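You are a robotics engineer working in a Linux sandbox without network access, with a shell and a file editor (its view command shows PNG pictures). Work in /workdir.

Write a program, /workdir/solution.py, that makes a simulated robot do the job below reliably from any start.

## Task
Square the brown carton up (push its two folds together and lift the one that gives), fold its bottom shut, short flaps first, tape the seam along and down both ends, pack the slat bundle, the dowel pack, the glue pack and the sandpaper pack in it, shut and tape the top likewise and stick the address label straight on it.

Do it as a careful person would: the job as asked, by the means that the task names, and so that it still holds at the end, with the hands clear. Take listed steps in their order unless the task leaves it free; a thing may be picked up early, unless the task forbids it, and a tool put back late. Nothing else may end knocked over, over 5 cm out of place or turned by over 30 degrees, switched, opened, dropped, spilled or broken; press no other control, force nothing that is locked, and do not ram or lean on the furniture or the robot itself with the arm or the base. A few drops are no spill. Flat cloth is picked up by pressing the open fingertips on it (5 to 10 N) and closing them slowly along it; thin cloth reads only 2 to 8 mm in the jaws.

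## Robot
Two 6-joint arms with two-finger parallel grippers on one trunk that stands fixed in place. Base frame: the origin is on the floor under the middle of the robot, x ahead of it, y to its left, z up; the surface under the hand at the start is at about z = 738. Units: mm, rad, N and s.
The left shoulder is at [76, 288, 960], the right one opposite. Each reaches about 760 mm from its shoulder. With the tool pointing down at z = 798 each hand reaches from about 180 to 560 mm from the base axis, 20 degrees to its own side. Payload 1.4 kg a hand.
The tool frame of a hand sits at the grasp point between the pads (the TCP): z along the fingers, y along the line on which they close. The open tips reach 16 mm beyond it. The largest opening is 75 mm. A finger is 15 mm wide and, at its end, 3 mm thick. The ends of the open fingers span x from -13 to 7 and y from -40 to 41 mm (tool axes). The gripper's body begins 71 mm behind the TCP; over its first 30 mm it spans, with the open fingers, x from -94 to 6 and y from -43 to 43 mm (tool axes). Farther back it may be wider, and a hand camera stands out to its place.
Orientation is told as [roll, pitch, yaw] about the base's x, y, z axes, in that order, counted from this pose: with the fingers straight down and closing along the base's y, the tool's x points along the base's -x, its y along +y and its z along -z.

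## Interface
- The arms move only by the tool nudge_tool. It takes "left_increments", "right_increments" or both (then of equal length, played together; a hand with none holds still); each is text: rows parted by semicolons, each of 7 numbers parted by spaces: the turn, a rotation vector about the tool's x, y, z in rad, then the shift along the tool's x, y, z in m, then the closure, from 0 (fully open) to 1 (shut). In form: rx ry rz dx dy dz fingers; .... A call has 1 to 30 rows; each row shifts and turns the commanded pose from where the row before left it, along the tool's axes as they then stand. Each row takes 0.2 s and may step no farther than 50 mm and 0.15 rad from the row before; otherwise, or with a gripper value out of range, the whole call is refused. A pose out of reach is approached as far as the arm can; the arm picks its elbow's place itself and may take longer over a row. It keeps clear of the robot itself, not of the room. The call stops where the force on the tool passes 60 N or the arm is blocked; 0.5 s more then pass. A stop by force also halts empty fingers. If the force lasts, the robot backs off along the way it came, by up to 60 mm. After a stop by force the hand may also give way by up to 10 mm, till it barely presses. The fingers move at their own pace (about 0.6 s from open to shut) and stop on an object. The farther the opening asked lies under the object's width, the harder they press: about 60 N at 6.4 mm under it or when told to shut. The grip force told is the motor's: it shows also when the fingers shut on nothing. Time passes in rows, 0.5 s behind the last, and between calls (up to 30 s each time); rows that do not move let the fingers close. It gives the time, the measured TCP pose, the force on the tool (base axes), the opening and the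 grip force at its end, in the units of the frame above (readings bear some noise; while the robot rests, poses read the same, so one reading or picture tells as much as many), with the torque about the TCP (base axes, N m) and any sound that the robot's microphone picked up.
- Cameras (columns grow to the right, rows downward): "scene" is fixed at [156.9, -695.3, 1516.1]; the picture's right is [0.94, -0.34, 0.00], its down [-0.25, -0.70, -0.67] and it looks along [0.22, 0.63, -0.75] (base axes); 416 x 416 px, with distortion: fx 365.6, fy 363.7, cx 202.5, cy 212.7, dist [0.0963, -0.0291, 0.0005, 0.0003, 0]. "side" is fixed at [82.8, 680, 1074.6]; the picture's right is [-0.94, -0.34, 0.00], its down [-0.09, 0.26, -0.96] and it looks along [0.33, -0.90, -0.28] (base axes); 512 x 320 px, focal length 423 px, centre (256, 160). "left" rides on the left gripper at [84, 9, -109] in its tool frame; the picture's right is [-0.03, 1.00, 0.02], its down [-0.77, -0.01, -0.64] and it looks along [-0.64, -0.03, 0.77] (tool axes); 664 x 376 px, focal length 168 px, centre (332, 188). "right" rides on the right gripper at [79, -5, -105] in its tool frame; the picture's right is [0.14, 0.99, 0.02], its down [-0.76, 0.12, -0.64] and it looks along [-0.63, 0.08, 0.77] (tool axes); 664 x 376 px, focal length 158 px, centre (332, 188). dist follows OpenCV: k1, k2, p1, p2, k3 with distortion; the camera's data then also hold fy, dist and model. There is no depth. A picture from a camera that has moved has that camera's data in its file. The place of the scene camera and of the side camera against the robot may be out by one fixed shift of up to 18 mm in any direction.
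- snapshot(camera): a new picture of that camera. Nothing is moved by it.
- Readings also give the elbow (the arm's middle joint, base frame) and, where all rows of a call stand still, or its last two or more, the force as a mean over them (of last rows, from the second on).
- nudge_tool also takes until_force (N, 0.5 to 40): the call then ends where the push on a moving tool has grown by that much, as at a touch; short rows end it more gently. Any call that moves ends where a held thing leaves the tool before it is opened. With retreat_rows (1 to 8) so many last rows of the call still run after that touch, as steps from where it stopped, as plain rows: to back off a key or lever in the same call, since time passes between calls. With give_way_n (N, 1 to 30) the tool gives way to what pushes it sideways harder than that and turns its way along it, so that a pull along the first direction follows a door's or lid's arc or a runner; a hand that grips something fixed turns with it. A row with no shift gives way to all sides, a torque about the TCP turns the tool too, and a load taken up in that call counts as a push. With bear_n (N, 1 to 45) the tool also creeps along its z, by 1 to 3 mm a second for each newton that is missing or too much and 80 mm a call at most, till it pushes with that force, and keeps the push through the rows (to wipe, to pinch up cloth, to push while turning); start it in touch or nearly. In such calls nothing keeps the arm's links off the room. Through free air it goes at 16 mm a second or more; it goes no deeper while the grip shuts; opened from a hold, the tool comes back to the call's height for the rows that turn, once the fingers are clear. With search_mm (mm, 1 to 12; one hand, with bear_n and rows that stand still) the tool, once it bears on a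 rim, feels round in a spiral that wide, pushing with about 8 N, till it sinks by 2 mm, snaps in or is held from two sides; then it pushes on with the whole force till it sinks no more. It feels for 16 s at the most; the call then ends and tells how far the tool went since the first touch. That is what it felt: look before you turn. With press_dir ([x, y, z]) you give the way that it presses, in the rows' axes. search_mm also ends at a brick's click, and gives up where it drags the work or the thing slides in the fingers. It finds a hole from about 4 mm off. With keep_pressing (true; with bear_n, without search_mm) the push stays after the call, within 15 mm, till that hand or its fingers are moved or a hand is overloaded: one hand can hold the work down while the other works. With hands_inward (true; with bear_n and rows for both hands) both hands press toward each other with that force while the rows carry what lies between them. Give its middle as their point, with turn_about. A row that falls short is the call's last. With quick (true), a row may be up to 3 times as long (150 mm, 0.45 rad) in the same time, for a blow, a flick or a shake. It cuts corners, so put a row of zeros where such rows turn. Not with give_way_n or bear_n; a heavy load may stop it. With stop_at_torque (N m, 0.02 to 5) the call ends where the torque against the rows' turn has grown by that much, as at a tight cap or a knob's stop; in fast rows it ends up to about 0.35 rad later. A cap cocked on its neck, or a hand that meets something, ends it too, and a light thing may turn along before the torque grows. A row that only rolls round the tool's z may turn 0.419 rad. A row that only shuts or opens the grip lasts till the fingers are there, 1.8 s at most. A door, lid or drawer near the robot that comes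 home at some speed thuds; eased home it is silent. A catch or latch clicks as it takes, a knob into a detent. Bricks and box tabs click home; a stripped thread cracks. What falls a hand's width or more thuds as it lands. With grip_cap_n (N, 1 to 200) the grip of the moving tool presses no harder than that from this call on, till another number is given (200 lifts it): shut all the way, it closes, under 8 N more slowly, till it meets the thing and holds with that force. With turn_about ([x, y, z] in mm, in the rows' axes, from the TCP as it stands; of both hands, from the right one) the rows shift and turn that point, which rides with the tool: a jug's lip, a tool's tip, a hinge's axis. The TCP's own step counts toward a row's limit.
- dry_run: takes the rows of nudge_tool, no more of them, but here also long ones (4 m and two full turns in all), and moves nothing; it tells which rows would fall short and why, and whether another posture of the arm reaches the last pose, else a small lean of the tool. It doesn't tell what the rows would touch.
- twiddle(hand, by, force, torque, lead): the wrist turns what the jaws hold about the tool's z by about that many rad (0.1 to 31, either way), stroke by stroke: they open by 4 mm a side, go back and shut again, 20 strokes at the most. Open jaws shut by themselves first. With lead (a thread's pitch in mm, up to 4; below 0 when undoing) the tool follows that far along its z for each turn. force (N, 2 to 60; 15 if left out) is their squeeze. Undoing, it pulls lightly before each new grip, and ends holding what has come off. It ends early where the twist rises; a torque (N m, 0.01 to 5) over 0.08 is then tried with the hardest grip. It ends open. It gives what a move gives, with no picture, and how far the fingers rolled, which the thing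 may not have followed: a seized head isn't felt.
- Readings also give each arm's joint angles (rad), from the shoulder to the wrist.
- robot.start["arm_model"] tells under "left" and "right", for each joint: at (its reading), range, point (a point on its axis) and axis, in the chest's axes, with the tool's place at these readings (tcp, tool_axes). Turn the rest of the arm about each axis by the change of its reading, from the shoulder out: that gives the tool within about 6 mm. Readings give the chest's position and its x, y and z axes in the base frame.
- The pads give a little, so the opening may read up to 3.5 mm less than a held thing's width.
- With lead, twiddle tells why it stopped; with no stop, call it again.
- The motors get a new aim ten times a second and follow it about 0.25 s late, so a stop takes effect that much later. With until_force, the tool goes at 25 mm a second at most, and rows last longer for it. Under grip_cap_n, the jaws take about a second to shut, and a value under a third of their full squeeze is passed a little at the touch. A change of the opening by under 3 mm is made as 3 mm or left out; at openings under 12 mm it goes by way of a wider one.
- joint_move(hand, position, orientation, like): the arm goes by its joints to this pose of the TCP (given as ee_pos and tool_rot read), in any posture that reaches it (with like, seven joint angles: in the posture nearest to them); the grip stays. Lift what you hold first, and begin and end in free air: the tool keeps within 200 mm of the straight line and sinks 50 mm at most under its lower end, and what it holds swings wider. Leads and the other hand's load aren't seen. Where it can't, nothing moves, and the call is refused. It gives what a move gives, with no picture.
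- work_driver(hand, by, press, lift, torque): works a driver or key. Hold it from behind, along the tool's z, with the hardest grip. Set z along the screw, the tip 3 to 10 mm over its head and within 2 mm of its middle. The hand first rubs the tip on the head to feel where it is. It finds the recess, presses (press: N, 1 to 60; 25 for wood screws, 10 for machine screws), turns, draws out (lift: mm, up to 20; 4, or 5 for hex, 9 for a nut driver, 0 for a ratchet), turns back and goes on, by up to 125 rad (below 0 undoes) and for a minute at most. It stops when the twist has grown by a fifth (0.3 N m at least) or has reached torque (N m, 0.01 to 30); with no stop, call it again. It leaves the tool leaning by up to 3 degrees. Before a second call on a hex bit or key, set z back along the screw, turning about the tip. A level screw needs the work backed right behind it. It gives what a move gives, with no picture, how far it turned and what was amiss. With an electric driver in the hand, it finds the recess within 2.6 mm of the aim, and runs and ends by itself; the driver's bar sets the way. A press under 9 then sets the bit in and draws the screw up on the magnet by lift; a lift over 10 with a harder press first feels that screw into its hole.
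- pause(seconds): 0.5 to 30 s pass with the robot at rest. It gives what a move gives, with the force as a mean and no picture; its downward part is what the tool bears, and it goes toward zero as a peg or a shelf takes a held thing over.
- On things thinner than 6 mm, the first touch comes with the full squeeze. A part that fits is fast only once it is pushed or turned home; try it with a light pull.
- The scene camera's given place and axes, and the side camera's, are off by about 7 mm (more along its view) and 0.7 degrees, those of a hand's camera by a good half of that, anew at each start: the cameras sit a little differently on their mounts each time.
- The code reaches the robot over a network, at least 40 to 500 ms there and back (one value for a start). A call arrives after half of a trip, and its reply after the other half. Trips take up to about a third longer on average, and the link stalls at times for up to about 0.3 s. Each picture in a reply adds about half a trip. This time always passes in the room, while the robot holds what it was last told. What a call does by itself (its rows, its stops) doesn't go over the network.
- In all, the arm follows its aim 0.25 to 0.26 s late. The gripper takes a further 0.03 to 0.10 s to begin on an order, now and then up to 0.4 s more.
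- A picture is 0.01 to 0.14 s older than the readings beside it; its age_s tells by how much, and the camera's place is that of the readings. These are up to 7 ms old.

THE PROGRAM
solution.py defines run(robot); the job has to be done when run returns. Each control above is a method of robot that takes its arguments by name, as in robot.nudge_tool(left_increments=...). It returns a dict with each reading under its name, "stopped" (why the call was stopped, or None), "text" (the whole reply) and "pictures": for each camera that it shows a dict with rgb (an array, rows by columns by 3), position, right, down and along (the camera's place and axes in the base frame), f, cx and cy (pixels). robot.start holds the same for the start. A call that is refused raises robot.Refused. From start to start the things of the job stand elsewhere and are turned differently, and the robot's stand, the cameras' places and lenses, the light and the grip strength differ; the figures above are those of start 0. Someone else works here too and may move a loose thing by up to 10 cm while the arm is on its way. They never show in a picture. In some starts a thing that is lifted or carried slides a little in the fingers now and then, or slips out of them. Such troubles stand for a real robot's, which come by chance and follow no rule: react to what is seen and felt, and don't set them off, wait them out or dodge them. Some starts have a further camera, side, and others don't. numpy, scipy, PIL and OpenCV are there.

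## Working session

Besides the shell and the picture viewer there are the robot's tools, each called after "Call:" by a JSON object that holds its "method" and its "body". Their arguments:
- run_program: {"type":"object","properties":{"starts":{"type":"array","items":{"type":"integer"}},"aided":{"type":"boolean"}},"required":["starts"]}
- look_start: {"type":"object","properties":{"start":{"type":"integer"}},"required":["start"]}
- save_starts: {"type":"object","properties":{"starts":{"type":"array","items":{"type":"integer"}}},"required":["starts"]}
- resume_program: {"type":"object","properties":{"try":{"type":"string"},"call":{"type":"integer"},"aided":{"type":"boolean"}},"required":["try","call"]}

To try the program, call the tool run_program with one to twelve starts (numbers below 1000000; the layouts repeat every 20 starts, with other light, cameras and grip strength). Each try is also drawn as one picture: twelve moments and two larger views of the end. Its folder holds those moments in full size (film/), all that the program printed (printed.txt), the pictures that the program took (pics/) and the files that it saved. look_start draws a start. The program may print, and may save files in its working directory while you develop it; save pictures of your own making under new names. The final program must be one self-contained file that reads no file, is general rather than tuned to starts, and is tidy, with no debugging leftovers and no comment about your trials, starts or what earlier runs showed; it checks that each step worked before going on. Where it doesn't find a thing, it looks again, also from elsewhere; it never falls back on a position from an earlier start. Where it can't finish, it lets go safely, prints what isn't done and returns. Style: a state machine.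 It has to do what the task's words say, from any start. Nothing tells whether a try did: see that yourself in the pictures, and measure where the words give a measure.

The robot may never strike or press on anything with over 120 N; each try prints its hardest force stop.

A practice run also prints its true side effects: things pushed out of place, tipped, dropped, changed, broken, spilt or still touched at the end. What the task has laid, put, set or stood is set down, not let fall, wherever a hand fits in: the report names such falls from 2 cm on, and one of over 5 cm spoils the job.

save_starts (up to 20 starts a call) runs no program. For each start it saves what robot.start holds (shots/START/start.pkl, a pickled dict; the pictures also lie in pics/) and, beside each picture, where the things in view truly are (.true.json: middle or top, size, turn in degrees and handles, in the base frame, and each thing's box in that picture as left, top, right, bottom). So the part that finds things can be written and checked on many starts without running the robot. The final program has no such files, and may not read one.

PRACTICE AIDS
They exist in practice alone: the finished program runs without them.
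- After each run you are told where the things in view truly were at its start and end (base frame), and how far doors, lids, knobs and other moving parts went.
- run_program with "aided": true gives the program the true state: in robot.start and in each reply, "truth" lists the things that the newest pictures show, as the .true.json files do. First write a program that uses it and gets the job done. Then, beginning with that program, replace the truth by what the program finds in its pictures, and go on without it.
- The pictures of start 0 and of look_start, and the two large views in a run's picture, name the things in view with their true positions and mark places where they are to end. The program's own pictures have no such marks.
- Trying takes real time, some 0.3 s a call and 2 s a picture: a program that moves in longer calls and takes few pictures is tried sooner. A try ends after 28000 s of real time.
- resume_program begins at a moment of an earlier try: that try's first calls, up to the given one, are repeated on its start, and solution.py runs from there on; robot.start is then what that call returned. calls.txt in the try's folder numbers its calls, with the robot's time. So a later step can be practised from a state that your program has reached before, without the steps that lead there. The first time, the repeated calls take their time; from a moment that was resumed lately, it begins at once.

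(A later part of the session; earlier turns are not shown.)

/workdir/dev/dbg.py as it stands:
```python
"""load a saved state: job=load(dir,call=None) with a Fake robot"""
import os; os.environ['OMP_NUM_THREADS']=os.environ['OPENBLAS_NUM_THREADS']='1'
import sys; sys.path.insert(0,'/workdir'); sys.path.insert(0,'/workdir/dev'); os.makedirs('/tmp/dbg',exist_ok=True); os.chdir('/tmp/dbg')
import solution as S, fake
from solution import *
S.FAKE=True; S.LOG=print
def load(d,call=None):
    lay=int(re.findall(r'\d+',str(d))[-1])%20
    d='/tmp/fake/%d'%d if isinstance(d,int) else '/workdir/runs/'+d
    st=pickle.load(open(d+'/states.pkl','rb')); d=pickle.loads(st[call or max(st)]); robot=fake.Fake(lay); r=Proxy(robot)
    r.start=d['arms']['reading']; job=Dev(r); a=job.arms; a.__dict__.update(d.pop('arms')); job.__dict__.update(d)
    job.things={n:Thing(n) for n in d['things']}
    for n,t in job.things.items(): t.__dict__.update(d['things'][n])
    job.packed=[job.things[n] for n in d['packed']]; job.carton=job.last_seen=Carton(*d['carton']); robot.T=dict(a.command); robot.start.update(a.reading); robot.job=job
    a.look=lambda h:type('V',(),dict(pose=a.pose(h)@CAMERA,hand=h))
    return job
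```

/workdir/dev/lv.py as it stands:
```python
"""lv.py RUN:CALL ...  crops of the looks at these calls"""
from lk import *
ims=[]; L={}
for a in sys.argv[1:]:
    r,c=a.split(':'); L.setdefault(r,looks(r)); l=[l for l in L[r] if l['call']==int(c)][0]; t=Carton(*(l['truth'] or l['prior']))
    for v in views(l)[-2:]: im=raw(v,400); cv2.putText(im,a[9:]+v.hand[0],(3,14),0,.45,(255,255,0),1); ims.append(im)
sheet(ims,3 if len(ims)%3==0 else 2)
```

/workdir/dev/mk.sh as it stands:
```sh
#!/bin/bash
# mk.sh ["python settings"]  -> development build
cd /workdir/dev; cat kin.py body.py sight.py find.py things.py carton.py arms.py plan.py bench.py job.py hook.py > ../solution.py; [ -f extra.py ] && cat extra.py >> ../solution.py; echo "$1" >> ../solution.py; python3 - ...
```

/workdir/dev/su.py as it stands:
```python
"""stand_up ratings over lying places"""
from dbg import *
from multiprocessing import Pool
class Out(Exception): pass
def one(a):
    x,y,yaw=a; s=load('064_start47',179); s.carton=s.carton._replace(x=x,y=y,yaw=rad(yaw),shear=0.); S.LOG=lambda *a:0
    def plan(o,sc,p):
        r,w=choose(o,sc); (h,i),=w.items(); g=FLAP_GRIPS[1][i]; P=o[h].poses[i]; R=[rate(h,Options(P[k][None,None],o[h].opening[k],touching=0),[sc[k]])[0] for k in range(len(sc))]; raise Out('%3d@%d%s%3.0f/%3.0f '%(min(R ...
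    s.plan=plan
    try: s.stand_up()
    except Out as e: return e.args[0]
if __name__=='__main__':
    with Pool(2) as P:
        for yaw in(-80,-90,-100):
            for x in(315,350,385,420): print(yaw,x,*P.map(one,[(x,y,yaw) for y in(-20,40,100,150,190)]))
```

```bash
cd /workdir/dev; ./mk.sh "TROUBLES=4"; df -h /workdir | tail -1
```

```text
/dev/vda        252G  7.1G   75G   9% /
```

Call:
{"method": "run_program", "body": {"starts": [61,73,75,77,78,49,50,52,54,47,63,64], "aided": true}}

```text
start 61: the program ran to its end; ended at 1372 s after 683 calls; force stops 0; side effects: none; picture: runs/070_start61/film.png
truly, at the start (base frame, mm): brown carton middle [365.0, 106.0, 750.0], turned -54.0 degrees; slat bundle middle [406.0, 437.0, 760.0], turned -125.0 degrees; brown carton inside top [329.0, 80.0, 836.0], turned -54.0 degrees; dowel pack middle [254.0, 376.0, 764.0], turned 35.0 degrees; glue pack middle [581.0, 242.0, 765.0], turned -59.0 degrees; sandpaper pack middle [598.0, 100.0, 760.0], turned 136.0 degrees; address label middle [758.0, -226.0, 823.0], turned -83.0 degrees; brown carton front bottom flap middle [289.0, 51.0, 750.0], turned to 0.0 degrees (shut 90.0, open 0.0); brown carton back bottom flap middle [390.0, -86.0, 760.0], turned to 0.0 degrees (shut 90.0, open 0.0); brown carton left bottom flap middle [272.0, 81.0, 757.0], turned to 0.0 degrees (shut 90.0, open 0.0); brown carton left wall middle [344.0, 135.0, 757.0], turned to 2.0 degrees (shut 90.0, open 0.0); brown carton left top flap middle [417.0, 188.0, 757.0], turned to 0.0 degrees (shut 90.0, open 0.0); brown carton right bottom flap middle [413.0, -112.0, 753.0], turned to -0.0 degrees (shut 90.0, open 0.0); brown carton front top flap middle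 [441.0, 162.0, 750.0], turned to 0.0 degrees (shut 90.0, open 0.0); brown carton back wall middle [465.0, -31.0, 760.0], turned to 178.0 degrees (shut 90.0, open 0.0); brown carton right wall middle [486.0, -59.0, 753.0], turned to 2.0 degrees (shut 90.0, open 0.0)
truly, at the end (base frame, mm): brown carton middle [299.0, -46.0, 800.0], turned 114.0 degrees; slat bundle middle [379.0, 450.0, 760.0], turned 150.0 degrees; brown carton inside top [379.0, -11.0, 756.0], turned 114.0 degrees; dowel pack middle [254.0, 376.0, 764.0], turned 35.0 degrees; glue pack middle [548.0, 347.0, 765.0], turned 89.0 degrees; sandpaper pack middle [455.0, 548.0, 760.0], turned 180.0 degrees; address label middle [758.0, -226.0, 823.0], turned -83.0 degrees; brown carton front top flap middle [300.0, -46.0, 894.0], turned to 1.2 degrees (shut 90.0, open 0.0); brown carton left top flap middle [426.0, -119.0, 891.0], turned to 1.2 degrees (shut 90.0, open 0.0); brown carton left wall middle [427.0, -119.0, 801.0], turned to 87.8 degrees (shut 90.0, open 0.0); brown carton right top flap middle [328.0, 103.0, 891.0], turned to -0.0 degrees (shut 90.0, open 0.0); brown carton front bottom flap middle [339.0, -28.0, 750.0], turned to 90.3 degrees (shut 90.0, open 0.0); brown carton back top flap middle [458.0, 31.0, 895.0], turned to -3.7 degrees (shut 90.0, open 0.0); brown carton left bottom flap middle [408.0, -81.0, 755.0], turned to 91.7 degrees (shut 90.0, open 0.0); brown carton right wall middle [329.0, 104.0, 801.0], turned to 87.8 degrees (shut 90.0, open 0.0); brown carton back wall middle [456.0, 30.0, 801.0], turned to 92.2 degrees (shut 90.0, open 0.0)
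truly, parts that move: brown carton front bottom flap turns from 90 (shut) to 0 (open) degrees: 0 at the start, -0.5 to 90.4 on the way, 90.3 at the end; brown carton back bottom flap turns from 90 (shut) to 0 (open) degrees: 0 at the start, -19.1 to 90.3 on the way, 89.7 at the end; brown carton left bottom flap turns from 90 (shut) to 0 (open) degrees: 0 at the start, 0 to 158.9 on the way, 91.7 at the end; brown carton left wall turns from 90 (shut) to 0 (open) degrees: 2 at the start, 2 to 135 on the way, 87.8 at the end; brown carton left top flap turns from 90 (shut) to 0 (open) degrees: 0 at the start, 0 to 1.2 on the way, 1.2 at the end; brown carton right bottom flap turns from 90 (shut) to 0 (open) degrees: -0 at the start, -0.7 to 151.5 on the way, 90.2 at the end; brown carton front top flap turns from 90 (shut) to 0 (open) degrees: 0 at the start, -0.3 to 1.8 on the way, 1.2 at the end; brown carton back wall turns from 90 (shut) to 0 (open) degrees: 178 at the start, 45 to 178 on the way, 92.2 at the end

start 73: the program ran to its end; ended at 2407 s after 1199 calls; force stops 0; side effects: none; picture: runs/070_start73/film.png
truly, at the start (base frame, mm): brown carton middle [299.0, 36.0, 735.0], turned -75.0 degrees; slat bundle middle [320.0, 224.0, 745.0], turned -179.0 degrees; brown carton inside top [256.0, 24.0, 822.0], turned -75.0 degrees; dowel pack middle [406.0, 337.0, 749.0], turned 55.0 degrees; glue pack middle [229.0, 300.0, 750.0], turned -175.0 degrees; sandpaper pack middle [494.0, 159.0, 745.0], turned -137.0 degrees; address label middle [542.0, -211.0, 808.0], turned -91.0 degrees; brown carton front bottom flap middle [209.0, 11.0, 735.0], turned to 0.0 degrees (shut 90.0, open 0.0); brown carton left bottom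 flap middle [203.0, 46.0, 742.0], turned to 0.0 degrees (shut 90.0, open 0.0); brown carton left wall middle [290.0, 70.0, 742.0], turned to 2.0 degrees (shut 90.0, open 0.0); brown carton back bottom flap middle [254.0, -153.0, 745.0], turned to 0.0 degrees (shut 90.0, open 0.0); brown carton back wall middle [344.0, -128.0, 745.0], turned to 178.0 degrees (shut 90.0, open 0.0); brown carton right bottom flap middle [267.0, -186.0, 738.0], turned to -0.0 degrees (shut 90.0, open 0.0); brown carton left top flap middle [377.0, 94.0, 742.0], turned to 0.0 degrees (shut 90.0, open 0.0); brown carton right wall middle [353.0, -162.0, 738.0], turned to 2.0 degrees (shut 90.0, open 0.0); brown carton front top flap middle [390.0, 61.0, 735.0], turned to 0.0 degrees (shut 90.0, open 0.0)
truly, at the end (base frame, mm): brown carton middle [465.0, 55.0, 785.0], turned -63.0 degrees; slat bundle middle [418.0, 47.0, 752.0], turned -66.0 degrees; brown carton inside top [388.0, 16.0, 741.0], turned -63.0 degrees; glue pack middle [415.0, 68.0, 781.0], turned -62.0 degrees; sandpaper pack middle [327.0, 10.0, 751.0], turned 117.0 degrees; address label middle [360.0, -7.0, 838.0], turned 23.0 degrees; red tape gun middle [405.0, -424.0, 762.0], turned 35.0 degrees; brown carton left top flap middle [352.0, 86.0, 832.0], turned to 89.8 degrees (shut 90.0, open 0.0); brown carton left wall middle [333.0, 125.0, 786.0], turned to 89.9 degrees (shut 90.0, open 0.0); label feeder middle [568.0, -211.0, 771.0], turned -91.0 degrees; brown carton right wall middle [442.0, -93.0, 786.0], turned to 89.9 degrees (shut 90.0, open 0.0); brown carton right top flap middle [423.0, -54.0, 832.0], turned to 89.8 degrees (shut 90.0, open 0.0)
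truly, parts that move: brown carton front bottom flap turns from 90 (shut) to 0 (open) degrees: 0 at the start, -4 to 90.4 on the way, 90 at the end; brown carton left bottom flap turns from 90 (shut) to 0 (open) degrees: 0 at the start, -2.3 to 156.7 on the way, 89.7 at the end; brown carton left wall turns from 90 (shut) to 0 (open) degrees: 2 at the start, 2 to 135 on the way, 89.9 at the end; brown carton back bottom flap turns from 90 (shut) to 0 (open) degrees: 0 at the start, -20.8 to 90.3 on the way, 90 at the end; brown carton back wall turns from 90 (shut) to 0 (open) degrees: 178 at the start, 45 to 178 on the way, 90.1 at the end; brown carton right bottom flap turns from 90 (shut) to 0 (open) degrees: -0 at the start, -0.5 to 153.3 on the way, 89.7 at the end; brown carton left top flap turns from 90 (shut) to 0 (open) degrees: 0 at the start, -2.2 to 110.5 on the way, 89.8 at the end; brown carton right wall turns from 90 (shut) to 0 (open) degrees: 2 at the start, 2 to 135 on the way, 89.9 at the end
stand up: the move ended early: out of reach
stand up: the carton has moved
fold short: the left arm met something on its way
fold long: the left arm met something on its way
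recover: the left arm met something on its way
turn round: the left arm met something on its way
stand up: the carton isn't found
stand up: the flap isn't between the fingers
recover: the move ended early: out of reach
pack: the dowel pack has moved

start 75: the program ran to its end; ended at 458 s after 235 calls; force stops 0; side effects: none; picture: runs/070_start75/film.png
truly, at the start (base frame, mm): brown carton middle [359.0, -124.0, 743.0], turned -95.0 degrees; slat bundle middle [432.0, 63.0, 753.0], turned 157.0 degrees; brown carton inside top [314.0, -120.0, 829.0], turned -95.0 degrees; dowel pack middle [409.0, 261.0, 758.0], turned -146.0 degrees; glue pack middle [562.0, 162.0, 759.0], turned -159.0 degrees; sandpaper pack middle [557.0, -165.0, 754.0], turned 106.0 degrees; address label middle [516.0, -497.0, 816.0], turned -103.0 degrees; brown carton back wall middle [343.0, -293.0, 753.0], turned to 178.0 degrees (shut 90.0, open 0.0); brown carton back bottom flap middle [249.0, -285.0, 753.0], turned to 0.0 degrees (shut 90.0, open 0.0); brown carton back top flap middle [436.0, -302.0, 753.0], turned to 0.0 degrees (shut 90.0, open 0.0); brown carton front bottom flap middle [265.0, -116.0, 743.0], turned to 0.0 degrees (shut 90.0, open 0.0); brown carton left wall middle [362.0, -89.0, 750.0], turned to 2.0 degrees (shut 90.0, open 0.0); brown carton left bottom flap middle [272.0, -81.0, 750.0], turned to 0.0 degrees (shut 90.0, open 0.0); brown carton front top flap middle [452.0, -133.0, 743.0], turned to 0.0 degrees (shut 90.0, open 0.0); brown carton left top flap middle [451.0, -97.0, 750.0], turned to 0.0 degrees (shut 90.0, open 0.0); red tape gun middle [297.0, -519.0, 770.0], turned 33.0 degrees
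truly, at the end (base frame, mm): brown carton middle [381.0, 89.0, 743.0], turned -89.0 degrees; slat bundle middle [525.0, 350.0, 753.0], turned 150.0 degrees; brown carton inside top [337.0, 88.0, 829.0], turned -89.0 degrees; dowel pack middle [574.0, 176.0, 758.0], turned 89.0 degrees; glue pack middle [350.0, 374.0, 759.0], turned -180.0 degrees; sandpaper pack middle [550.0, -296.0, 754.0], turned 90.0 degrees; address label middle [516.0, -497.0, 816.0], turned -103.0 degrees; brown carton right wall middle [385.0, -117.0, 746.0], turned to 2.0 degrees (shut 90.0, open 0.0); brown carton left top flap middle [471.0, 125.0, 750.0], turned to 0.0 degrees (shut 90.0, open 0.0); brown carton back wall middle [384.0, -81.0, 753.0], turned to 178.0 degrees (shut 90.0, open 0.0); brown carton right top flap middle [475.0, -115.0, 746.0], turned to -0.0 degrees (shut 90.0, open 0.0); brown carton back top flap middle [478.0, -80.0, 753.0], turned to 0.0 degrees (shut 90.0, open 0.0); brown carton front top flap middle [475.0, 90.0, 743.0], turned to 0.0 degrees (shut 90.0, open 0.0); brown carton back bottom flap middle [291.0, -83.0, 753.0], turned to 0.0 degrees (shut 90.0, open 0.0); brown carton left wall middle [381.0, 124.0, 750.0], turned to 2.0 degrees (shut 90.0, open 0.0); brown carton left bottom flap middle [291.0, 122.0, 750.0], turned to 0.0 degrees (shut 90.0, open 0.0)
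truly, parts that move: brown carton back wall turns from 90 (shut) to 0 (open) degrees: 178 at the start, 178 to 178 on the way, 178 at the end; brown carton back bottom flap turns from 90 (shut) to 0 (open) degrees: 0 at the start, 0 to 0 on the way, 0 at the end; brown carton back top flap turns from 90 (shut) to 0 (open) degrees: 0 at the start, 0 to 0 on the way, 0 at the end; brown carton front bottom flap turns from 90 (shut) to 0 (open) degrees: 0 at the start, 0 to 0 on the way, 0 at the end; brown carton left wall turns from 90 (shut) to 0 (open) degrees: 2 at the start, 2 to 2 on the way, 2 at the end; brown carton left bottom flap turns from 90 (shut) to 0 (open) degrees: 0 at the start, 0 to 0 on the way, 0 at the end; brown carton front top flap turns from 90 (shut) to 0 (open) degrees: 0 at the start, 0 to 0 on the way, 0 at the end; brown carton left top flap turns from 90 (shut) to 0 (open) degrees: 0 at the start, 0 to 0 on the way, 0 at the end
clear space: the move ended early: stopped in row 5 (left hand): the held thing left the tool; the commanded pose is now the measured one

start 77: the program ran to its end; ended at 2225 s after 947 calls; force stops 0; side effects: none; picture: runs/070_start77/film.png
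truly, at the start (base frame, mm): brown carton middle [328.0, -128.0, 739.0], turned -101.0 degrees; slat bundle middle [381.0, 73.0, 749.0], turned -28.0 degrees; brown carton inside top [284.0, -119.0, 825.0], turned -101.0 degrees; dowel pack middle [304.0, 264.0, 753.0], turned 119.0 degrees; glue pack middle [447.0, 250.0, 754.0], turned 8.0 degrees; sandpaper pack middle [579.0, -128.0, 749.0], turned 39.0 degrees; address label middle [467.0, -507.0, 812.0], turned -101.0 degrees; brown carton left wall middle [334.0, -93.0, 746.0], turned to 2.0 degrees (shut 90.0, open 0.0); brown carton front bottom flap middle [236.0, -109.0, 739.0], turned to 0.0 degrees (shut 90.0, open 0.0); brown carton left bottom flap middle [246.0, -76.0, 746.0], turned to 0.0 degrees (shut 90.0, open 0.0); brown carton back wall middle [295.0, -294.0, 749.0], turned to 178.0 degrees (shut 90.0, open 0.0); brown carton front top flap middle [420.0, -146.0, 739.0], turned to 0.0 degrees (shut 90.0, open 0.0); brown carton left top flap middle [423.0, -111.0, 746.0], turned to 0.0 degrees (shut 90.0, open 0.0); brown carton back bottom flap middle [203.0, -276.0, 749.0], turned to 0.0 degrees (shut 90.0, open 0.0); brown carton back top flap middle [387.0, -312.0, 749.0], turned to 0.0 degrees (shut 90.0, open 0.0); red tape gun middle [268.0, -546.0, 766.0], turned -18.0 degrees
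truly, at the end (base frame, mm): brown carton middle [462.0, 30.0, 789.0], turned -62.0 degrees; slat bundle middle [416.0, 20.0, 756.0], turned 120.0 degrees; brown carton inside top [386.0, -11.0, 745.0], turned -62.0 degrees; dowel pack middle [346.0, -3.0, 781.0], turned 113.0 degrees; glue pack middle [414.0, 28.0, 785.0], turned 119.0 degrees; sandpaper pack middle [363.0, -41.0, 755.0], turned 113.0 degrees; address label middle [425.0, 9.0, 842.0], turned 26.0 degrees; label feeder middle [493.0, -511.0, 774.0], turned -102.0 degrees; red tape gun middle [258.0, -553.0, 766.0], turned -12.0 degrees; brown carton right top flap middle [423.0, -81.0, 836.0], turned to 89.9 degrees (shut 90.0, open 0.0); brown carton right wall middle [444.0, -119.0, 789.0], turned to 89.9 degrees (shut 90.0, open 0.0); brown carton left wall middle [328.0, 96.0, 789.0], turned to 89.9 degrees (shut 90.0, open 0.0); brown carton left top flap middle [348.0, 58.0, 836.0], turned to 89.9 degrees (shut 90.0, open 0.0)
truly, parts that move: brown carton left wall turns from 90 (shut) to 0 (open) degrees: 2 at the start, 2 to 135 on the way, 89.9 at the end; brown carton front bottom flap turns from 90 (shut) to 0 (open) degrees: 0 at the start, -4.8 to 90.4 on the way, 90 at the end; brown carton left bottom flap turns from 90 (shut) to 0 (open) degrees: 0 at the start, -0.1 to 159.5 on the way, 89.7 at the end; brown carton back wall turns from 90 (shut) to 0 (open) degrees: 178 at the start, 45 to 178 on the way, 90.1 at the end; brown carton front top flap turns from 90 (shut) to 0 (open) degrees: 0 at the start, -1 to 90.3 on the way, 90.1 at the end; brown carton left top flap turns from 90 (shut) to 0 (open) degrees: 0 at the start, 0 to 101.9 on the way, 89.9 at the end; brown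 carton back bottom flap turns from 90 (shut) to 0 (open) degrees: 0 at the start, -23.2 to 90.4 on the way, 90 at the end; brown carton back top flap turns from 90 (shut) to 0 (open) degrees: 0 at the start, -19.9 to 90.3 on the way, 90.1 at the end
clear space: the sandpaper pack has moved

start 78: the program ran to its end; ended at 1910 s after 981 calls; force stops 0; side effects: none; picture: runs/070_start78/film.png
truly, at the start (base frame, mm): brown carton middle [313.0, -82.0, 738.0], turned -69.0 degrees; slat bundle middle [371.0, 151.0, 747.0], turned -11.0 degrees; brown carton inside top [271.0, -98.0, 824.0], turned -69.0 degrees; dowel pack middle [588.0, 211.0, 752.0], turned 19.0 degrees; glue pack middle [579.0, -119.0, 753.0], turned 175.0 degrees; sandpaper pack middle [370.0, 251.0, 748.0], turned -121.0 degrees; address label middle [584.0, -389.0, 811.0], turned -97.0 degrees; brown carton back wall middle [375.0, -240.0, 747.0], turned to 178.0 degrees (shut 90.0, open 0.0); brown carton back top flap middle [462.0, -206.0, 747.0], turned to 0.0 degrees (shut 90.0, open 0.0); brown carton left top flap middle [384.0, -16.0, 744.0], turned to 0.0 degrees (shut 90.0, open 0.0); brown carton back bottom flap middle [288.0, -274.0, 747.0], turned to 0.0 degrees (shut 90.0, open 0.0); brown carton left wall middle [300.0, -49.0, 744.0], turned to 2.0 degrees (shut 90.0, open 0.0); brown carton front top flap middle [400.0, -48.0, 738.0], turned to 0.0 degrees (shut 90.0, open 0.0); brown carton front bottom flap middle [226.0, -116.0, 738.0], turned to 0.0 degrees (shut 90.0, open 0.0); brown carton left bottom flap middle [216.0, -82.0, 744.0], turned to 0.0 degrees (shut 90.0, open 0.0); red tape gun middle [329.0, -494.0, 765.0], turned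 8.0 degrees
truly, at the end (base frame, mm): brown carton middle [456.0, 24.0, 788.0], turned -65.0 degrees; slat bundle middle [412.0, -3.0, 755.0], turned 112.0 degrees; brown carton inside top [377.0, -13.0, 744.0], turned -65.0 degrees; dowel pack middle [339.0, -14.0, 783.0], turned 115.0 degrees; glue pack middle [403.0, 2.0, 784.0], turned 114.0 degrees; sandpaper pack middle [338.0, -7.0, 754.0], turned -66.0 degrees; address label middle [339.0, -29.0, 841.0], turned 25.0 degrees; red tape gun middle [318.0, -500.0, 765.0], turned 14.0 degrees; label feeder middle [610.0, -393.0, 773.0], turned -97.0 degrees; brown carton right top flap middle [410.0, -84.0, 835.0], turned to 89.9 degrees (shut 90.0, open 0.0); brown carton right wall middle [429.0, -123.0, 788.0], turned to 89.9 degrees (shut 90.0, open 0.0); brown carton left wall middle [325.0, 97.0, 788.0], turned to 89.9 degrees (shut 90.0, open 0.0); brown carton left top flap middle [344.0, 58.0, 835.0], turned to 89.9 degrees (shut 90.0, open 0.0)
truly, parts that move: brown carton back wall turns from 90 (shut) to 0 (open) degrees: 178 at the start, 45 to 178 on the way, 90.1 at the end; brown carton back top flap turns from 90 (shut) to 0 (open) degrees: 0 at the start, -22.6 to 90.3 on the way, 90.2 at the end; brown carton left top flap turns from 90 (shut) to 0 (open) degrees: 0 at the start, -2.9 to 101.1 on the way, 89.9 at the end; brown carton back bottom flap turns from 90 (shut) to 0 (open) degrees: 0 at the start, -21.9 to 90.5 on the way, 90 at the end; brown carton left wall turns from 90 (shut) to 0 (open) degrees: 2 at the start, 2 to 135 on the way, 89.9 at the end; brown carton front top flap turns from 90 (shut) to 0 (open) degrees: 0 at the start, -1.1 to 90.3 on the way, 90.1 at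 the end; brown carton front bottom flap turns from 90 (shut) to 0 (open) degrees: 0 at the start, -0.6 to 90.3 on the way, 90 at the end; brown carton left bottom flap turns from 90 (shut) to 0 (open) degrees: 0 at the start, 0 to 154 on the way, 89.7 at the end
clear space: the move ended early: stopped in row 5 (left hand): the held thing left the tool; the commanded pose is now the measured one
clear space: the dowel pack has moved
pack: the sandpaper pack isn't in the hand

start 49: the program ran to its end; ended at 449 s after 225 calls; force stops 0; side effects: none; picture: runs/070_start49/film.png
truly, at the start (base frame, mm): brown carton middle [412.0, -93.0, 738.0], turned -84.0 degrees; slat bundle middle [380.0, 155.0, 748.0], turned 173.0 degrees; brown carton inside top [367.0, -98.0, 825.0], turned -84.0 degrees; dowel pack middle [625.0, -21.0, 754.0], turned -53.0 degrees; glue pack middle [542.0, 182.0, 755.0], turned -47.0 degrees; sandpaper pack middle [424.0, 291.0, 750.0], turned -135.0 degrees; address label middle [603.0, -431.0, 812.0], turned -123.0 degrees; brown carton back bottom flap middle [337.0, -273.0, 748.0], turned to 0.0 degrees (shut 90.0, open 0.0); brown carton front bottom flap middle [319.0, -104.0, 738.0], turned to 0.0 degrees (shut 90.0, open 0.0); brown carton left bottom flap middle [319.0, -69.0, 745.0], turned to 0.0 degrees (shut 90.0, open 0.0); brown carton back wall middle [431.0, -262.0, 748.0], turned to 178.0 degrees (shut 90.0, open 0.0); brown carton left wall middle [408.0, -59.0, 745.0], turned to 2.0 degrees (shut 90.0, open 0.0); brown carton back top flap middle [524.0, -252.0, 748.0], turned to 0.0 degrees (shut 90.0, open 0.0); brown carton front top flap middle [505.0, -83.0, 738.0], turned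 to 0.0 degrees (shut 90.0, open 0.0); brown carton left top flap middle [497.0, -49.0, 745.0], turned to 0.0 degrees (shut 90.0, open 0.0); red tape gun middle [315.0, -515.0, 766.0], turned 58.0 degrees
truly, at the end (base frame, mm): brown carton middle [342.0, -141.0, 873.0], turned -60.0 degrees; slat bundle middle [403.0, 423.0, 748.0], turned -180.0 degrees; dowel pack middle [254.0, -300.0, 754.0], turned -90.0 degrees; glue pack middle [576.0, 174.0, 755.0], turned -90.0 degrees; sandpaper pack middle [549.0, 324.0, 750.0], turned 90.0 degrees; address label middle [603.0, -431.0, 812.0], turned -123.0 degrees; brown carton left bottom flap middle [362.0, -3.0, 963.0], turned to 1.5 degrees (shut 90.0, open 0.0); brown carton front bottom flap middle [343.0, -141.0, 967.0], turned to 0.6 degrees (shut 90.0, open 0.0); brown carton left wall middle [361.0, -2.0, 873.0], turned to 82.6 degrees (shut 90.0, open 0.0); brown carton back bottom flap middle [506.0, -71.0, 967.0], turned to -5.2 degrees (shut 90.0, open 0.0); brown carton back wall middle [502.0, -73.0, 873.0], turned to 97.4 degrees (shut 90.0, open 0.0); brown carton left top flap middle [361.0, -2.0, 783.0], turned to 0.7 degrees (shut 90.0, open 0.0); brown carton right bottom flap middle [483.0, -212.0, 963.0], turned to -0.0 degrees (shut 90.0, open 0.0); brown carton front top flap middle [343.0, -141.0, 779.0], turned to 1.1 degrees (shut 90.0, open 0.0); brown carton right wall middle [484.0, -212.0, 873.0], turned to 82.6 degrees (shut 90.0, open 0.0); brown carton back top flap middle [502.0, -73.0, 779.0], turned to 0.0 degrees (shut 90.0, open 0.0)
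truly, parts that move: brown carton back bottom flap turns from 90 (shut) to 0 (open) degrees: 0 at the start, -22.2 to 0 on the way, -5.2 at the end; brown carton front bottom flap turns from 90 (shut) to 0 (open) degrees: 0 at the start, 0 to 0.6 on the way, 0.6 at the end; brown carton left bottom flap turns from 90 (shut) to 0 (open) degrees: 0 at the start, 0 to 1.9 on the way, 1.5 at the end; brown carton back wall turns from 90 (shut) to 0 (open) degrees: 178 at the start, 45 to 178 on the way, 97.4 at the end; brown carton left wall turns from 90 (shut) to 0 (open) degrees: 2 at the start, 2 to 135 on the way, 82.6 at the end; brown carton back top flap turns from 90 (shut) to 0 (open) degrees: 0 at the start, 0 to 0 on the way, 0 at the end; brown carton front top flap turns from 90 (shut) to 0 (open) degrees: 0 at the start, 0 to 1.6 on the way, 1.1 at the end; brown carton left top flap turns from 90 (shut) to 0 (open) degrees: 0 at the start, 0 to 0.7 on the way, 0.7 at the end
fold long: the flap isn't between the fingers
fold long: the flap isn't between the fingers
fold long: the flap isn't between the fingers
fold long: the flap isn't between the fingers

start 50: the program ran to its end; ended at 2331 s after 1064 calls; force stops 0; side effects: none; picture: runs/070_start50/film.png
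truly, at the start (base frame, mm): brown carton middle [406.0, -7.0, 736.0], turned -103.0 degrees; slat bundle middle [471.0, 188.0, 746.0], turned -24.0 degrees; brown carton inside top [362.0, 2.0, 822.0], turned -103.0 degrees; dowel pack middle [700.0, 215.0, 750.0], turned -110.0 degrees; glue pack middle [446.0, 395.0, 752.0], turned -4.0 degrees; sandpaper pack middle [502.0, 303.0, 746.0], turned -26.0 degrees; address label middle [609.0, -264.0, 809.0], turned -83.0 degrees; brown carton back bottom flap middle [276.0, -152.0, 746.0], turned to 0.0 degrees (shut 90.0, open 0.0); brown carton front bottom flap middle [314.0, 13.0, 736.0], turned to 0.0 degrees (shut 90.0, open 0.0); brown carton left bottom flap middle [326.0, 47.0, 743.0], turned to 0.0 degrees (shut 90.0, open 0.0); brown carton back wall middle [368.0, -173.0, 746.0], turned to 178.0 degrees (shut 90.0, open 0.0); brown carton left wall middle [413.0, 27.0, 743.0], turned to 2.0 degrees (shut 90.0, open 0.0); brown carton back top flap middle [460.0, -194.0, 746.0], turned to 0.0 degrees (shut 90.0, open 0.0); brown carton front top flap middle [497.0, -28.0, 736.0], turned to 0.0 degrees (shut 90.0, open 0.0); brown carton left top flap middle [501.0, 7.0, 743.0], turned to 0.0 degrees (shut 90.0, open 0.0); red tape gun middle [394.0, -423.0, 763.0], turned 23.0 degrees
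truly, at the end (base frame, mm): brown carton middle [472.0, 24.0, 786.0], turned -67.0 degrees; slat bundle middle [423.0, 17.0, 753.0], turned 110.0 degrees; brown carton inside top [392.0, -9.0, 742.0], turned -67.0 degrees; dowel pack middle [358.0, 4.0, 782.0], turned -68.0 degrees; glue pack middle [417.0, 33.0, 782.0], turned 111.0 degrees; sandpaper pack middle [356.0, 11.0, 753.0], turned -69.0 degrees; address label middle [349.0, -23.0, 839.0], turned 23.0 degrees; red tape gun middle [382.0, -423.0, 763.0], turned 28.0 degrees; brown carton right top flap middle [422.0, -82.0, 833.0], turned to 89.9 degrees (shut 90.0, open 0.0); brown carton right wall middle [439.0, -122.0, 786.0], turned to 90.0 degrees (shut 90.0, open 0.0); brown carton left wall middle [345.0, 103.0, 786.0], turned to 90.0 degrees (shut 90.0, open 0.0); brown carton left top flap middle [361.0, 63.0, 833.0], turned to 89.9 degrees (shut 90.0, open 0.0); label feeder middle [635.0, -261.0, 771.0], turned -83.0 degrees
truly, parts that move: brown carton back bottom flap turns from 90 (shut) to 0 (open) degrees: 0 at the start, -21.4 to 90.3 on the way, 90 at the end; brown carton front bottom flap turns from 90 (shut) to 0 (open) degrees: 0 at the start, -3.1 to 90.3 on the way, 90 at the end; brown carton left bottom flap turns from 90 (shut) to 0 (open) degrees: 0 at the start, 0 to 130.4 on the way, 89.7 at the end; brown carton back wall turns from 90 (shut) to 0 (open) degrees: 178 at the start, 45 to 178 on the way, 90 at the end; brown carton left wall turns from 90 (shut) to 0 (open) degrees: 2 at the start, 2 to 135 on the way, 90 at the end; brown carton back top flap turns from 90 (shut) to 0 (open) degrees: 0 at the start, -19.8 to 90.3 on the way, 90.2 at the end; brown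 carton front top flap turns from 90 (shut) to 0 (open) degrees: 0 at the start, -1.2 to 90.3 on the way, 90.1 at the end; brown carton left top flap turns from 90 (shut) to 0 (open) degrees: 0 at the start, 0 to 105.3 on the way, 89.9 at the end
tape: the carton has moved
tape: the carton has moved
press label: the move ended early: out of reach
recover: the move ended early: out of reach

start 52: the program ran to its end; ended at 2097 s after 963 calls; force stops 0; side effects: none; picture: runs/070_start52/film.png
truly, at the start (base frame, mm): brown carton middle [439.0, -19.0, 733.0], turned -77.0 degrees; slat bundle middle [536.0, 250.0, 743.0], turned 13.0 degrees; brown carton inside top [395.0, -29.0, 819.0], turned -77.0 degrees; dowel pack middle [442.0, 365.0, 747.0], turned 151.0 degrees; glue pack middle [664.0, 61.0, 748.0], turned -7.0 degrees; sandpaper pack middle [597.0, 364.0, 743.0], turned -3.0 degrees; address label middle [686.0, -184.0, 806.0], turned -77.0 degrees; brown carton front bottom flap middle [347.0, -40.0, 733.0], turned to 0.0 degrees (shut 90.0, open 0.0); brown carton left bottom flap middle [343.0, -5.0, 740.0], turned to 0.0 degrees (shut 90.0, open 0.0); brown carton back bottom flap middle [385.0, -206.0, 742.0], turned to 0.0 degrees (shut 90.0, open 0.0); brown carton left wall middle [431.0, 15.0, 740.0], turned to 2.0 degrees (shut 90.0, open 0.0); brown carton right bottom flap middle [397.0, -239.0, 736.0], turned to -0.0 degrees (shut 90.0, open 0.0); brown carton back wall middle [477.0, -185.0, 742.0], turned to 178.0 degrees (shut 90.0, open 0.0); brown carton right wall middle [485.0, -220.0, 736.0], turned to 2.0 degrees (shut 90.0, open 0.0); brown carton left top flap middle [518.0, 35.0, 740.0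], turned to 0.0 degrees (shut 90.0, open 0.0); brown carton front top flap middle [530.0, 2.0, 733.0], turned to 0.0 degrees (shut 90.0, open 0.0)
truly, at the end (base frame, mm): slat bundle middle [408.0, -3.0, 750.0], turned 113.0 degrees; brown carton inside top [374.0, -18.0, 739.0], turned -67.0 degrees; dowel pack middle [346.0, -28.0, 777.0], turned -69.0 degrees; glue pack middle [403.0, 19.0, 779.0], turned 112.0 degrees; sandpaper pack middle [335.0, -6.0, 750.0], turned 113.0 degrees; address label middle [340.0, -23.0, 836.0], turned 23.0 degrees; red tape gun middle [548.0, -419.0, 760.0], turned 9.0 degrees; brown carton right top flap middle [406.0, -90.0, 830.0], turned to 89.8 degrees (shut 90.0, open 0.0); brown carton right wall middle [423.0, -130.0, 783.0], turned to 89.9 degrees (shut 90.0, open 0.0); brown carton left wall middle [326.0, 93.0, 783.0], turned to 89.9 degrees (shut 90.0, open 0.0); brown carton left top flap middle [343.0, 54.0, 830.0], turned to 89.8 degrees (shut 90.0, open 0.0); brown carton back top flap middle [334.0, -36.0, 834.0], turned to 90.1 degrees (shut 90.0, open 0.0)
truly, parts that move: brown carton front bottom flap turns from 90 (shut) to 0 (open) degrees: 0 at the start, -3.8 to 90.3 on the way, 90 at the end; brown carton left bottom flap turns from 90 (shut) to 0 (open) degrees: 0 at the start, 0 to 163.1 on the way, 89.7 at the end; brown carton back bottom flap turns from 90 (shut) to 0 (open) degrees: 0 at the start, -21.9 to 90.3 on the way, 90 at the end; brown carton left wall turns from 90 (shut) to 0 (open) degrees: 2 at the start, 2 to 135 on the way, 89.9 at the end; brown carton right bottom flap turns from 90 (shut) to 0 (open) degrees: -0 at the start, -0 to 149.1 on the way, 89.7 at the end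; brown carton back wall turns from 90 (shut) to 0 (open) degrees: 178 at the start, 45 to 178 on the way, 90.1 at the end; brown carton right wall turns from 90 (shut) to 0 (open) degrees: 2 at the start, 2 to 135 on the way, 89.9 at the end; brown carton left top flap turns from 90 (shut) to 0 (open) degrees: 0 at the start, -1 to 108.6 on the way, 89.8 at the end
clear space: the glue pack has moved

start 54: the program ran to its end; ended at 1238 s after 608 calls; force stops 0; side effects: none; picture: runs/070_start54/film.png
truly, at the start (base frame, mm): brown carton middle [249.0, -142.0, 735.0], turned -121.0 degrees; slat bundle middle [428.0, 175.0, 745.0], turned 142.0 degrees; brown carton inside top [211.0, -120.0, 822.0], turned -121.0 degrees; dowel pack middle [444.0, -17.0, 749.0], turned -74.0 degrees; glue pack middle [581.0, -81.0, 750.0], turned -62.0 degrees; sandpaper pack middle [413.0, -267.0, 745.0], turned -138.0 degrees; address label middle [254.0, -546.0, 809.0], turned -121.0 degrees; brown carton back top flap middle [244.0, -336.0, 745.0], turned to 0.0 degrees (shut 90.0, open 0.0); brown carton front top flap middle [330.0, -190.0, 735.0], turned to 0.0 degrees (shut 90.0, open 0.0); brown carton left top flap middle [345.0, -158.0, 742.0], turned to 0.0 degrees (shut 90.0, open 0.0); brown carton back wall middle [163.0, -289.0, 745.0], turned to 178.0 degrees (shut 90.0, open 0.0); brown carton left wall middle [267.0, -112.0, 742.0], turned to 2.0 degrees (shut 90.0, open 0.0); brown carton back bottom flap middle [82.0, -241.0, 745.0], turned to 0.0 degrees (shut 90.0, open 0.0); brown carton front bottom flap middle [168.0, -95.0, 735.0], turned to 0.0 degrees (shut 90.0, open 0.0); carton leaflet middle [605.0,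 -393.0, 866.0], turned -121.0 degrees; brown carton left bottom flap middle [190.0, -66.0, 742.0], turned to 0.0 degrees (shut 90.0, open 0.0)
truly, at the end (base frame, mm): brown carton middle [303.0, -49.0, 870.0], turned -65.0 degrees; slat bundle middle [566.0, 170.0, 745.0], turned 90.0 degrees; brown carton inside top [382.0, -13.0, 915.0], turned -65.0 degrees; dowel pack middle [401.0, -599.0, 749.0], turned 150.0 degrees; glue pack middle [251.0, -375.0, 750.0], turned -90.0 degrees; sandpaper pack middle [377.0, -422.0, 745.0], turned -120.0 degrees; address label middle [254.0, -546.0, 809.0], turned -121.0 degrees; red tape gun middle [36.0, -530.0, 763.0], turned -53.0 degrees; brown carton back bottom flap middle [432.0, 3.0, 947.0], turned to 52.5 degrees (shut 90.0, open 0.0); brown carton left bottom flap middle [349.0, 55.0, 912.0], turned to 96.0 degrees (shut 90.0, open 0.0); brown carton back wall middle [463.0, 17.0, 870.0], turned to 92.3 degrees (shut 90.0, open 0.0); brown carton left wall middle [332.0, 95.0, 870.0], turned to 87.7 degrees (shut 90.0, open 0.0); label feeder middle [277.0, -559.0, 771.0], turned -121.0 degrees; brown carton front bottom flap middle [334.0, -35.0, 947.0], turned to 52.6 degrees (shut 90.0, open 0.0); brown carton right bottom flap middle [417.0, -87.0, 915.0], turned to 92.6 degrees (shut 90.0, open 0.0); brown carton back top flap middle [462.0, 17.0, 776.0], turned to 1.2 degrees (shut 90.0, open 0.0)
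truly, parts that move: brown carton back top flap turns from 90 (shut) to 0 (open) degrees: 0 at the start, 0 to 3.1 on the way, 1.2 at the end; brown carton front top flap turns from 90 (shut) to 0 (open) degrees: 0 at the start, -0.1 to 1.2 on the way, 0.2 at the end; brown carton left top flap turns from 90 (shut) to 0 (open) degrees: 0 at the start, 0 to 2.4 on the way, 1.2 at the end; brown carton back wall turns from 90 (shut) to 0 (open) degrees: 178 at the start, 45 to 178 on the way, 92.3 at the end; brown carton left wall turns from 90 (shut) to 0 (open) degrees: 2 at the start, 2 to 135 on the way, 87.7 at the end; brown carton back bottom flap turns from 90 (shut) to 0 (open) degrees: 0 at the start, -22.5 to 90.3 on the way, 52.5 at the end; brown carton front bottom flap turns from 90 (shut) to 0 (open) degrees: 0 at the start, -4.4 to 90.4 on the way, 52.6 at the end; brown carton left bottom flap turns from 90 (shut) to 0 (open) degrees: 0 at the start, 0 to 160 on the way, 96 at the end
ready gun: the tape gun has moved
ready gun: the tape gun has moved
ready gun: the tape gun has moved
ready gun: the tape gun has moved
ready gun: the tape gun has moved
ready gun: the tape gun has moved
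ready gun: the tape gun has moved
ready gun: the tape gun has moved
ready gun: the tape gun has moved
ready gun: the tape gun has moved
ready gun: the tape gun has moved
ready gun: the tape gun has moved
ready gun: the tape gun has moved
ready gun: the tape gun has moved

start 47: the program ran to its end; ended at 1956 s after 955 calls; force stops 0; side effects: none; picture: runs/070_start47/film.png
truly, at the start (base frame, mm): brown carton middle [343.0, -137.0, 735.0], turned -115.0 degrees; slat bundle middle [357.0, 106.0, 745.0], turned 26.0 degrees; brown carton inside top [302.0, -119.0, 822.0], turned -115.0 degrees; dowel pack middle [539.0, 117.0, 749.0], turned 43.0 degrees; glue pack middle [610.0, -22.0, 750.0], turned 19.0 degrees; sandpaper pack middle [443.0, 288.0, 745.0], turned -82.0 degrees; address label middle [522.0, -434.0, 809.0], turned -105.0 degrees; brown carton back top flap middle [357.0, -331.0, 745.0], turned to 0.0 degrees (shut 90.0, open 0.0); brown carton back wall middle [272.0, -292.0, 745.0], turned to 178.0 degrees (shut 90.0, open 0.0); brown carton front top flap middle [428.0, -176.0, 735.0], turned to 0.0 degrees (shut 90.0, open 0.0); brown carton left top flap middle [439.0, -143.0, 742.0], turned to 0.0 degrees (shut 90.0, open 0.0); brown carton left wall middle [357.0, -105.0, 742.0], turned to 2.0 degrees (shut 90.0, open 0.0); brown carton back bottom flap middle [187.0, -252.0, 745.0], turned to 0.0 degrees (shut 90.0, open 0.0); brown carton front bottom flap middle [257.0, -98.0, 735.0], turned to 0.0 degrees (shut 90.0, open 0.0); brown carton left bottom flap middle [276.0, -68.0, 742.0], turned to 0.0 degrees (shut 90.0, open 0.0); label feeder middle [547.0, -440.0, 771.0], turned -105.0 degrees
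truly, at the end (base frame, mm): brown carton middle [312.0, -49.0, 870.0], turned -63.0 degrees; slat bundle middle [400.0, 399.0, 745.0], turned 0.0 degrees; brown carton inside top [389.0, -9.0, 915.0], turned -63.0 degrees; dowel pack middle [298.0, 308.0, 749.0], turned 89.0 degrees; glue pack middle [576.0, -198.0, 750.0], turned -59.0 degrees; sandpaper pack middle [575.0, 347.0, 745.0], turned -30.0 degrees; address label middle [522.0, -434.0, 809.0], turned -105.0 degrees; brown carton left bottom flap middle [353.0, 61.0, 917.0], turned to 90.0 degrees (shut 90.0, open 0.0); brown carton back bottom flap middle [428.0, 11.0, 920.0], turned to 90.3 degrees (shut 90.0, open 0.0); brown carton left wall middle [333.0, 99.0, 870.0], turned to 89.8 degrees (shut 90.0, open 0.0); brown carton front bottom flap middle [350.0, -29.0, 920.0], turned to 90.3 degrees (shut 90.0, open 0.0); brown carton back wall middle [466.0, 31.0, 870.0], turned to 90.2 degrees (shut 90.0, open 0.0); brown carton right bottom flap middle [425.0, -79.0, 917.0], turned to 90.0 degrees (shut 90.0, open 0.0); brown carton right wall middle [445.0, -117.0, 870.0], turned to 89.8 degrees (shut 90.0, open 0.0); brown carton left top flap middle [333.0, 99.0, 780.0], turned to 0.0 degrees (shut 90.0, open 0.0); brown carton back top flap middle [465.0, 30.0, 776.0], turned to 1.7 degrees (shut 90.0, open 0.0)
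truly, parts that move: brown carton back top flap turns from 90 (shut) to 0 (open) degrees: 0 at the start, -1.3 to 4 on the way, 1.7 at the end; brown carton back wall turns from 90 (shut) to 0 (open) degrees: 178 at the start, 45 to 178 on the way, 90.2 at the end; brown carton front top flap turns from 90 (shut) to 0 (open) degrees: 0 at the start, -2.7 to 2.8 on the way, -0.1 at the end; brown carton left top flap turns from 90 (shut) to 0 (open) degrees: 0 at the start, 0 to 0 on the way, 0 at the end; brown carton left wall turns from 90 (shut) to 0 (open) degrees: 2 at the start, 2 to 135 on the way, 89.8 at the end; brown carton back bottom flap turns from 90 (shut) to 0 (open) degrees: 0 at the start, -21.2 to 90.3 on the way, 90.3 at the end; brown carton front bottom flap turns from 90 (shut) to 0 (open) degrees: 0 at the start, -0.6 to 90.3 on the way, 90.3 at the end; brown carton left bottom flap turns from 90 (shut) to 0 (open) degrees: 0 at the start, 0 to 155.1 on the way, 90 at the end

start 63: the program ran to its end; ended at 2194 s after 946 calls; force stops 0; side effects: none; picture: runs/070_start63/film.png
truly, at the start (base frame, mm): brown carton middle [406.0, 112.0, 752.0], turned -59.0 degrees; slat bundle middle [263.0, 341.0, 761.0], turned 94.0 degrees; brown carton inside top [368.0, 88.0, 838.0], turned -59.0 degrees; dowel pack middle [347.0, 347.0, 765.0], turned 50.0 degrees; glue pack middle [472.0, 388.0, 766.0], turned 159.0 degrees; sandpaper pack middle [640.0, 223.0, 761.0], turned -51.0 degrees; address label middle [659.0, -269.0, 825.0], turned -102.0 degrees; brown carton front bottom flap middle [326.0, 63.0, 752.0], turned to 0.0 degrees (shut 90.0, open 0.0); brown carton left bottom flap middle [311.0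, 95.0, 758.0], turned to 0.0 degrees (shut 90.0, open 0.0); brown carton back bottom flap middle [415.0, -82.0, 761.0], turned to 0.0 degrees (shut 90.0, open 0.0); brown carton left wall middle [388.0, 142.0, 758.0], turned to 2.0 degrees (shut 90.0, open 0.0); brown carton left top flap middle [465.0, 188.0, 758.0], turned to 0.0 degrees (shut 90.0, open 0.0); brown carton right bottom flap middle [436.0, -110.0, 755.0], turned to -0.0 degrees (shut 90.0, open 0.0); brown carton back wall middle [495.0, -33.0, 761.0], turned to 178.0 degrees (shut 90.0, open 0.0); brown carton front top flap middle [487.0, 160.0, 752.0], turned to 0.0 degrees (shut 90.0, open 0.0); brown carton right wall middle [513.0, -64.0, 755.0], turned to 2.0 degrees (shut 90.0, open 0.0)
truly, at the end (base frame, mm): brown carton middle [463.0, 29.0, 802.0], turned -69.0 degrees; slat bundle middle [411.0, 10.0, 769.0], turned 110.0 degrees; brown carton inside top [381.0, -2.0, 758.0], turned -69.0 degrees; dowel pack middle [341.0, 6.0, 795.0], turned 110.0 degrees; glue pack middle [401.0, 30.0, 797.0], turned 109.0 degrees; sandpaper pack middle [342.0, 8.0, 768.0], turned 110.0 degrees; address label middle [341.0, -18.0, 855.0], turned 21.0 degrees; red tape gun middle [422.0, -320.0, 779.0], turned -37.0 degrees; brown carton left wall middle [338.0, 112.0, 802.0], turned to 89.9 degrees (shut 90.0, open 0.0); brown carton right wall middle [424.0, -116.0, 802.0], turned to 89.9 degrees (shut 90.0, open 0.0); brown carton left top flap middle [354.0, 72.0, 849.0], turned to 89.8 degrees (shut 90.0, open 0.0); brown carton right top flap middle [409.0, -75.0, 849.0], turned to 89.8 degrees (shut 90.0, open 0.0)
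truly, parts that move: brown carton front bottom flap turns from 90 (shut) to 0 (open) degrees: 0 at the start, -1 to 90.5 on the way, 90 at the end; brown carton left bottom flap turns from 90 (shut) to 0 (open) degrees: 0 at the start, -1.1 to 159.3 on the way, 89.7 at the end; brown carton back bottom flap turns from 90 (shut) to 0 (open) degrees: 0 at the start, -20 to 90.4 on the way, 90 at the end; brown carton left wall turns from 90 (shut) to 0 (open) degrees: 2 at the start, 2 to 135 on the way, 89.9 at the end; brown carton left top flap turns from 90 (shut) to 0 (open) degrees: 0 at the start, -0.5 to 106.4 on the way, 89.8 at the end; brown carton right bottom flap turns from 90 (shut) to 0 (open) degrees: -0 at the start, -0.6 to 156.4 on the way, 89.7 at the end; brown carton back wall turns from 90 (shut) to 0 (open) degrees: 178 at the start, 45 to 178 on the way, 90.1 at the end; brown carton front top flap turns from 90 (shut) to 0 (open) degrees: 0 at the start, -1.2 to 90.3 on the way, 90.1 at the end
clear space: the move ended early: stopped in row 4 (left hand): the held thing left the tool; the commanded pose is now the measured one
clear space: the move ended early: stopped in row 4 (left hand): the held thing left the tool; the commanded pose is now the measured one

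start 64: the program ran to its end; ended at 301 s after 156 calls; force stops 0; side effects: dowel pack is still touched; picture: runs/070_start64/film.png
truly, at the start (base frame, mm): brown carton middle [367.0, -70.0, 739.0], turned -79.0 degrees; slat bundle middle [436.0, 150.0, 749.0], turned -8.0 degrees; brown carton inside top [323.0, -79.0, 826.0], turned -79.0 degrees; dowel pack middle [448.0, 250.0, 754.0], turned 157.0 degrees; glue pack middle [655.0, 96.0, 756.0], turned -94.0 degrees; sandpaper pack middle [361.0, 300.0, 750.0], turned -104.0 degrees; address label middle [582.0, -407.0, 813.0], turned -95.0 degrees; brown carton left bottom flap middle [272.0, -53.0, 746.0], turned to 0.0 degrees (shut 90.0, open 0.0); brown carton front bottom flap middle [275.0, -89.0, 739.0], turned to 0.0 degrees (shut 90.0, open 0.0); brown carton left wall middle [360.0, -36.0, 746.0], turned to 2.0 degrees (shut 90.0, open 0.0); brown carton back bottom flap middle [308.0, -255.0, 749.0], turned to 0.0 degrees (shut 90.0, open 0.0); brown carton back wall middle [400.0, -237.0, 749.0], turned to 178.0 degrees (shut 90.0, open 0.0); brown carton left top flap middle [448.0, -18.0, 746.0], turned to 0.0 degrees (shut 90.0, open 0.0); brown carton front top flap middle [459.0, -52.0, 739.0], turned to 0.0 degrees (shut 90.0, open 0.0); brown carton back top flap middle [492.0, -219.0, 749.0], turned to 0.0 degrees (shut 90.0, open 0.0); red tape gun middle [326.0, -524.0, 767.0], turned 47.0 degrees
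truly, at the end (base frame, mm): brown carton middle [387.0, 86.0, 739.0], turned -95.0 degrees; slat bundle middle [449.0, 423.0, 749.0], turned 0.0 degrees; brown carton inside top [343.0, 89.0, 826.0], turned -95.0 degrees; dowel pack middle [446.0, 235.0, 754.0], turned 160.0 degrees; glue pack middle [440.0, 494.0, 759.0], turned 177.0 degrees; sandpaper pack middle [566.0, 344.0, 750.0], turned -150.0 degrees; address label middle [582.0, -407.0, 813.0], turned -95.0 degrees; brown carton left wall middle [390.0, 121.0, 746.0], turned to 2.0 degrees (shut 90.0, open 0.0); brown carton right wall middle [370.0, -119.0, 742.0], turned to 2.0 degrees (shut 90.0, open 0.0); brown carton left bottom flap middle [301.0, 128.0, 746.0], turned to 0.0 degrees (shut 90.0, open 0.0); brown carton right bottom flap middle [281.0, -111.0, 742.0], turned to -0.0 degrees (shut 90.0, open 0.0); brown carton left top flap middle [480.0, 113.0, 746.0], turned to 0.0 degrees (shut 90.0, open 0.0); brown carton back wall middle [373.0, -84.0, 749.0], turned to 178.0 degrees (shut 90.0, open 0.0); brown carton front bottom flap middle [294.0, 93.0, 739.0], turned to 0.0 degrees (shut 90.0, open 0.0); brown carton back bottom flap middle [280.0, -76.0, 749.0], turned to 0.0 degrees (shut 90.0, open 0.0); brown carton front top flap middle [481.0, 78.0, 739.0], turned to 0.0 degrees (shut 90.0, open 0.0)
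truly, parts that move: brown carton left bottom flap turns from 90 (shut) to 0 (open) degrees: 0 at the start, 0 to 0 on the way, 0 at the end; brown carton front bottom flap turns from 90 (shut) to 0 (open) degrees: 0 at the start, 0 to 0 on the way, 0 at the end; brown carton left wall turns from 90 (shut) to 0 (open) degrees: 2 at the start, 2 to 2 on the way, 2 at the end; brown carton back bottom flap turns from 90 (shut) to 0 (open) degrees: 0 at the start, 0 to 0 on the way, 0 at the end; brown carton back wall turns from 90 (shut) to 0 (open) degrees: 178 at the start, 178 to 178 on the way, 178 at the end; brown carton left top flap turns from 90 (shut) to 0 (open) degrees: 0 at the start, 0 to 0 on the way, 0 at the end; brown carton front top flap turns from 90 (shut) to 0 (open) degrees: 0 at the start, 0 to 0 on the way, 0 at the end; brown carton back top flap turns from 90 (shut) to 0 (open) degrees: 0 at the start, 0 to 0 on the way, 0 at the end
clear space: the glue pack has moved
square: the fingers have come down on something
square: the fingers have come down on something
square: the fingers have come down on something
square: the fingers have come down on something
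```

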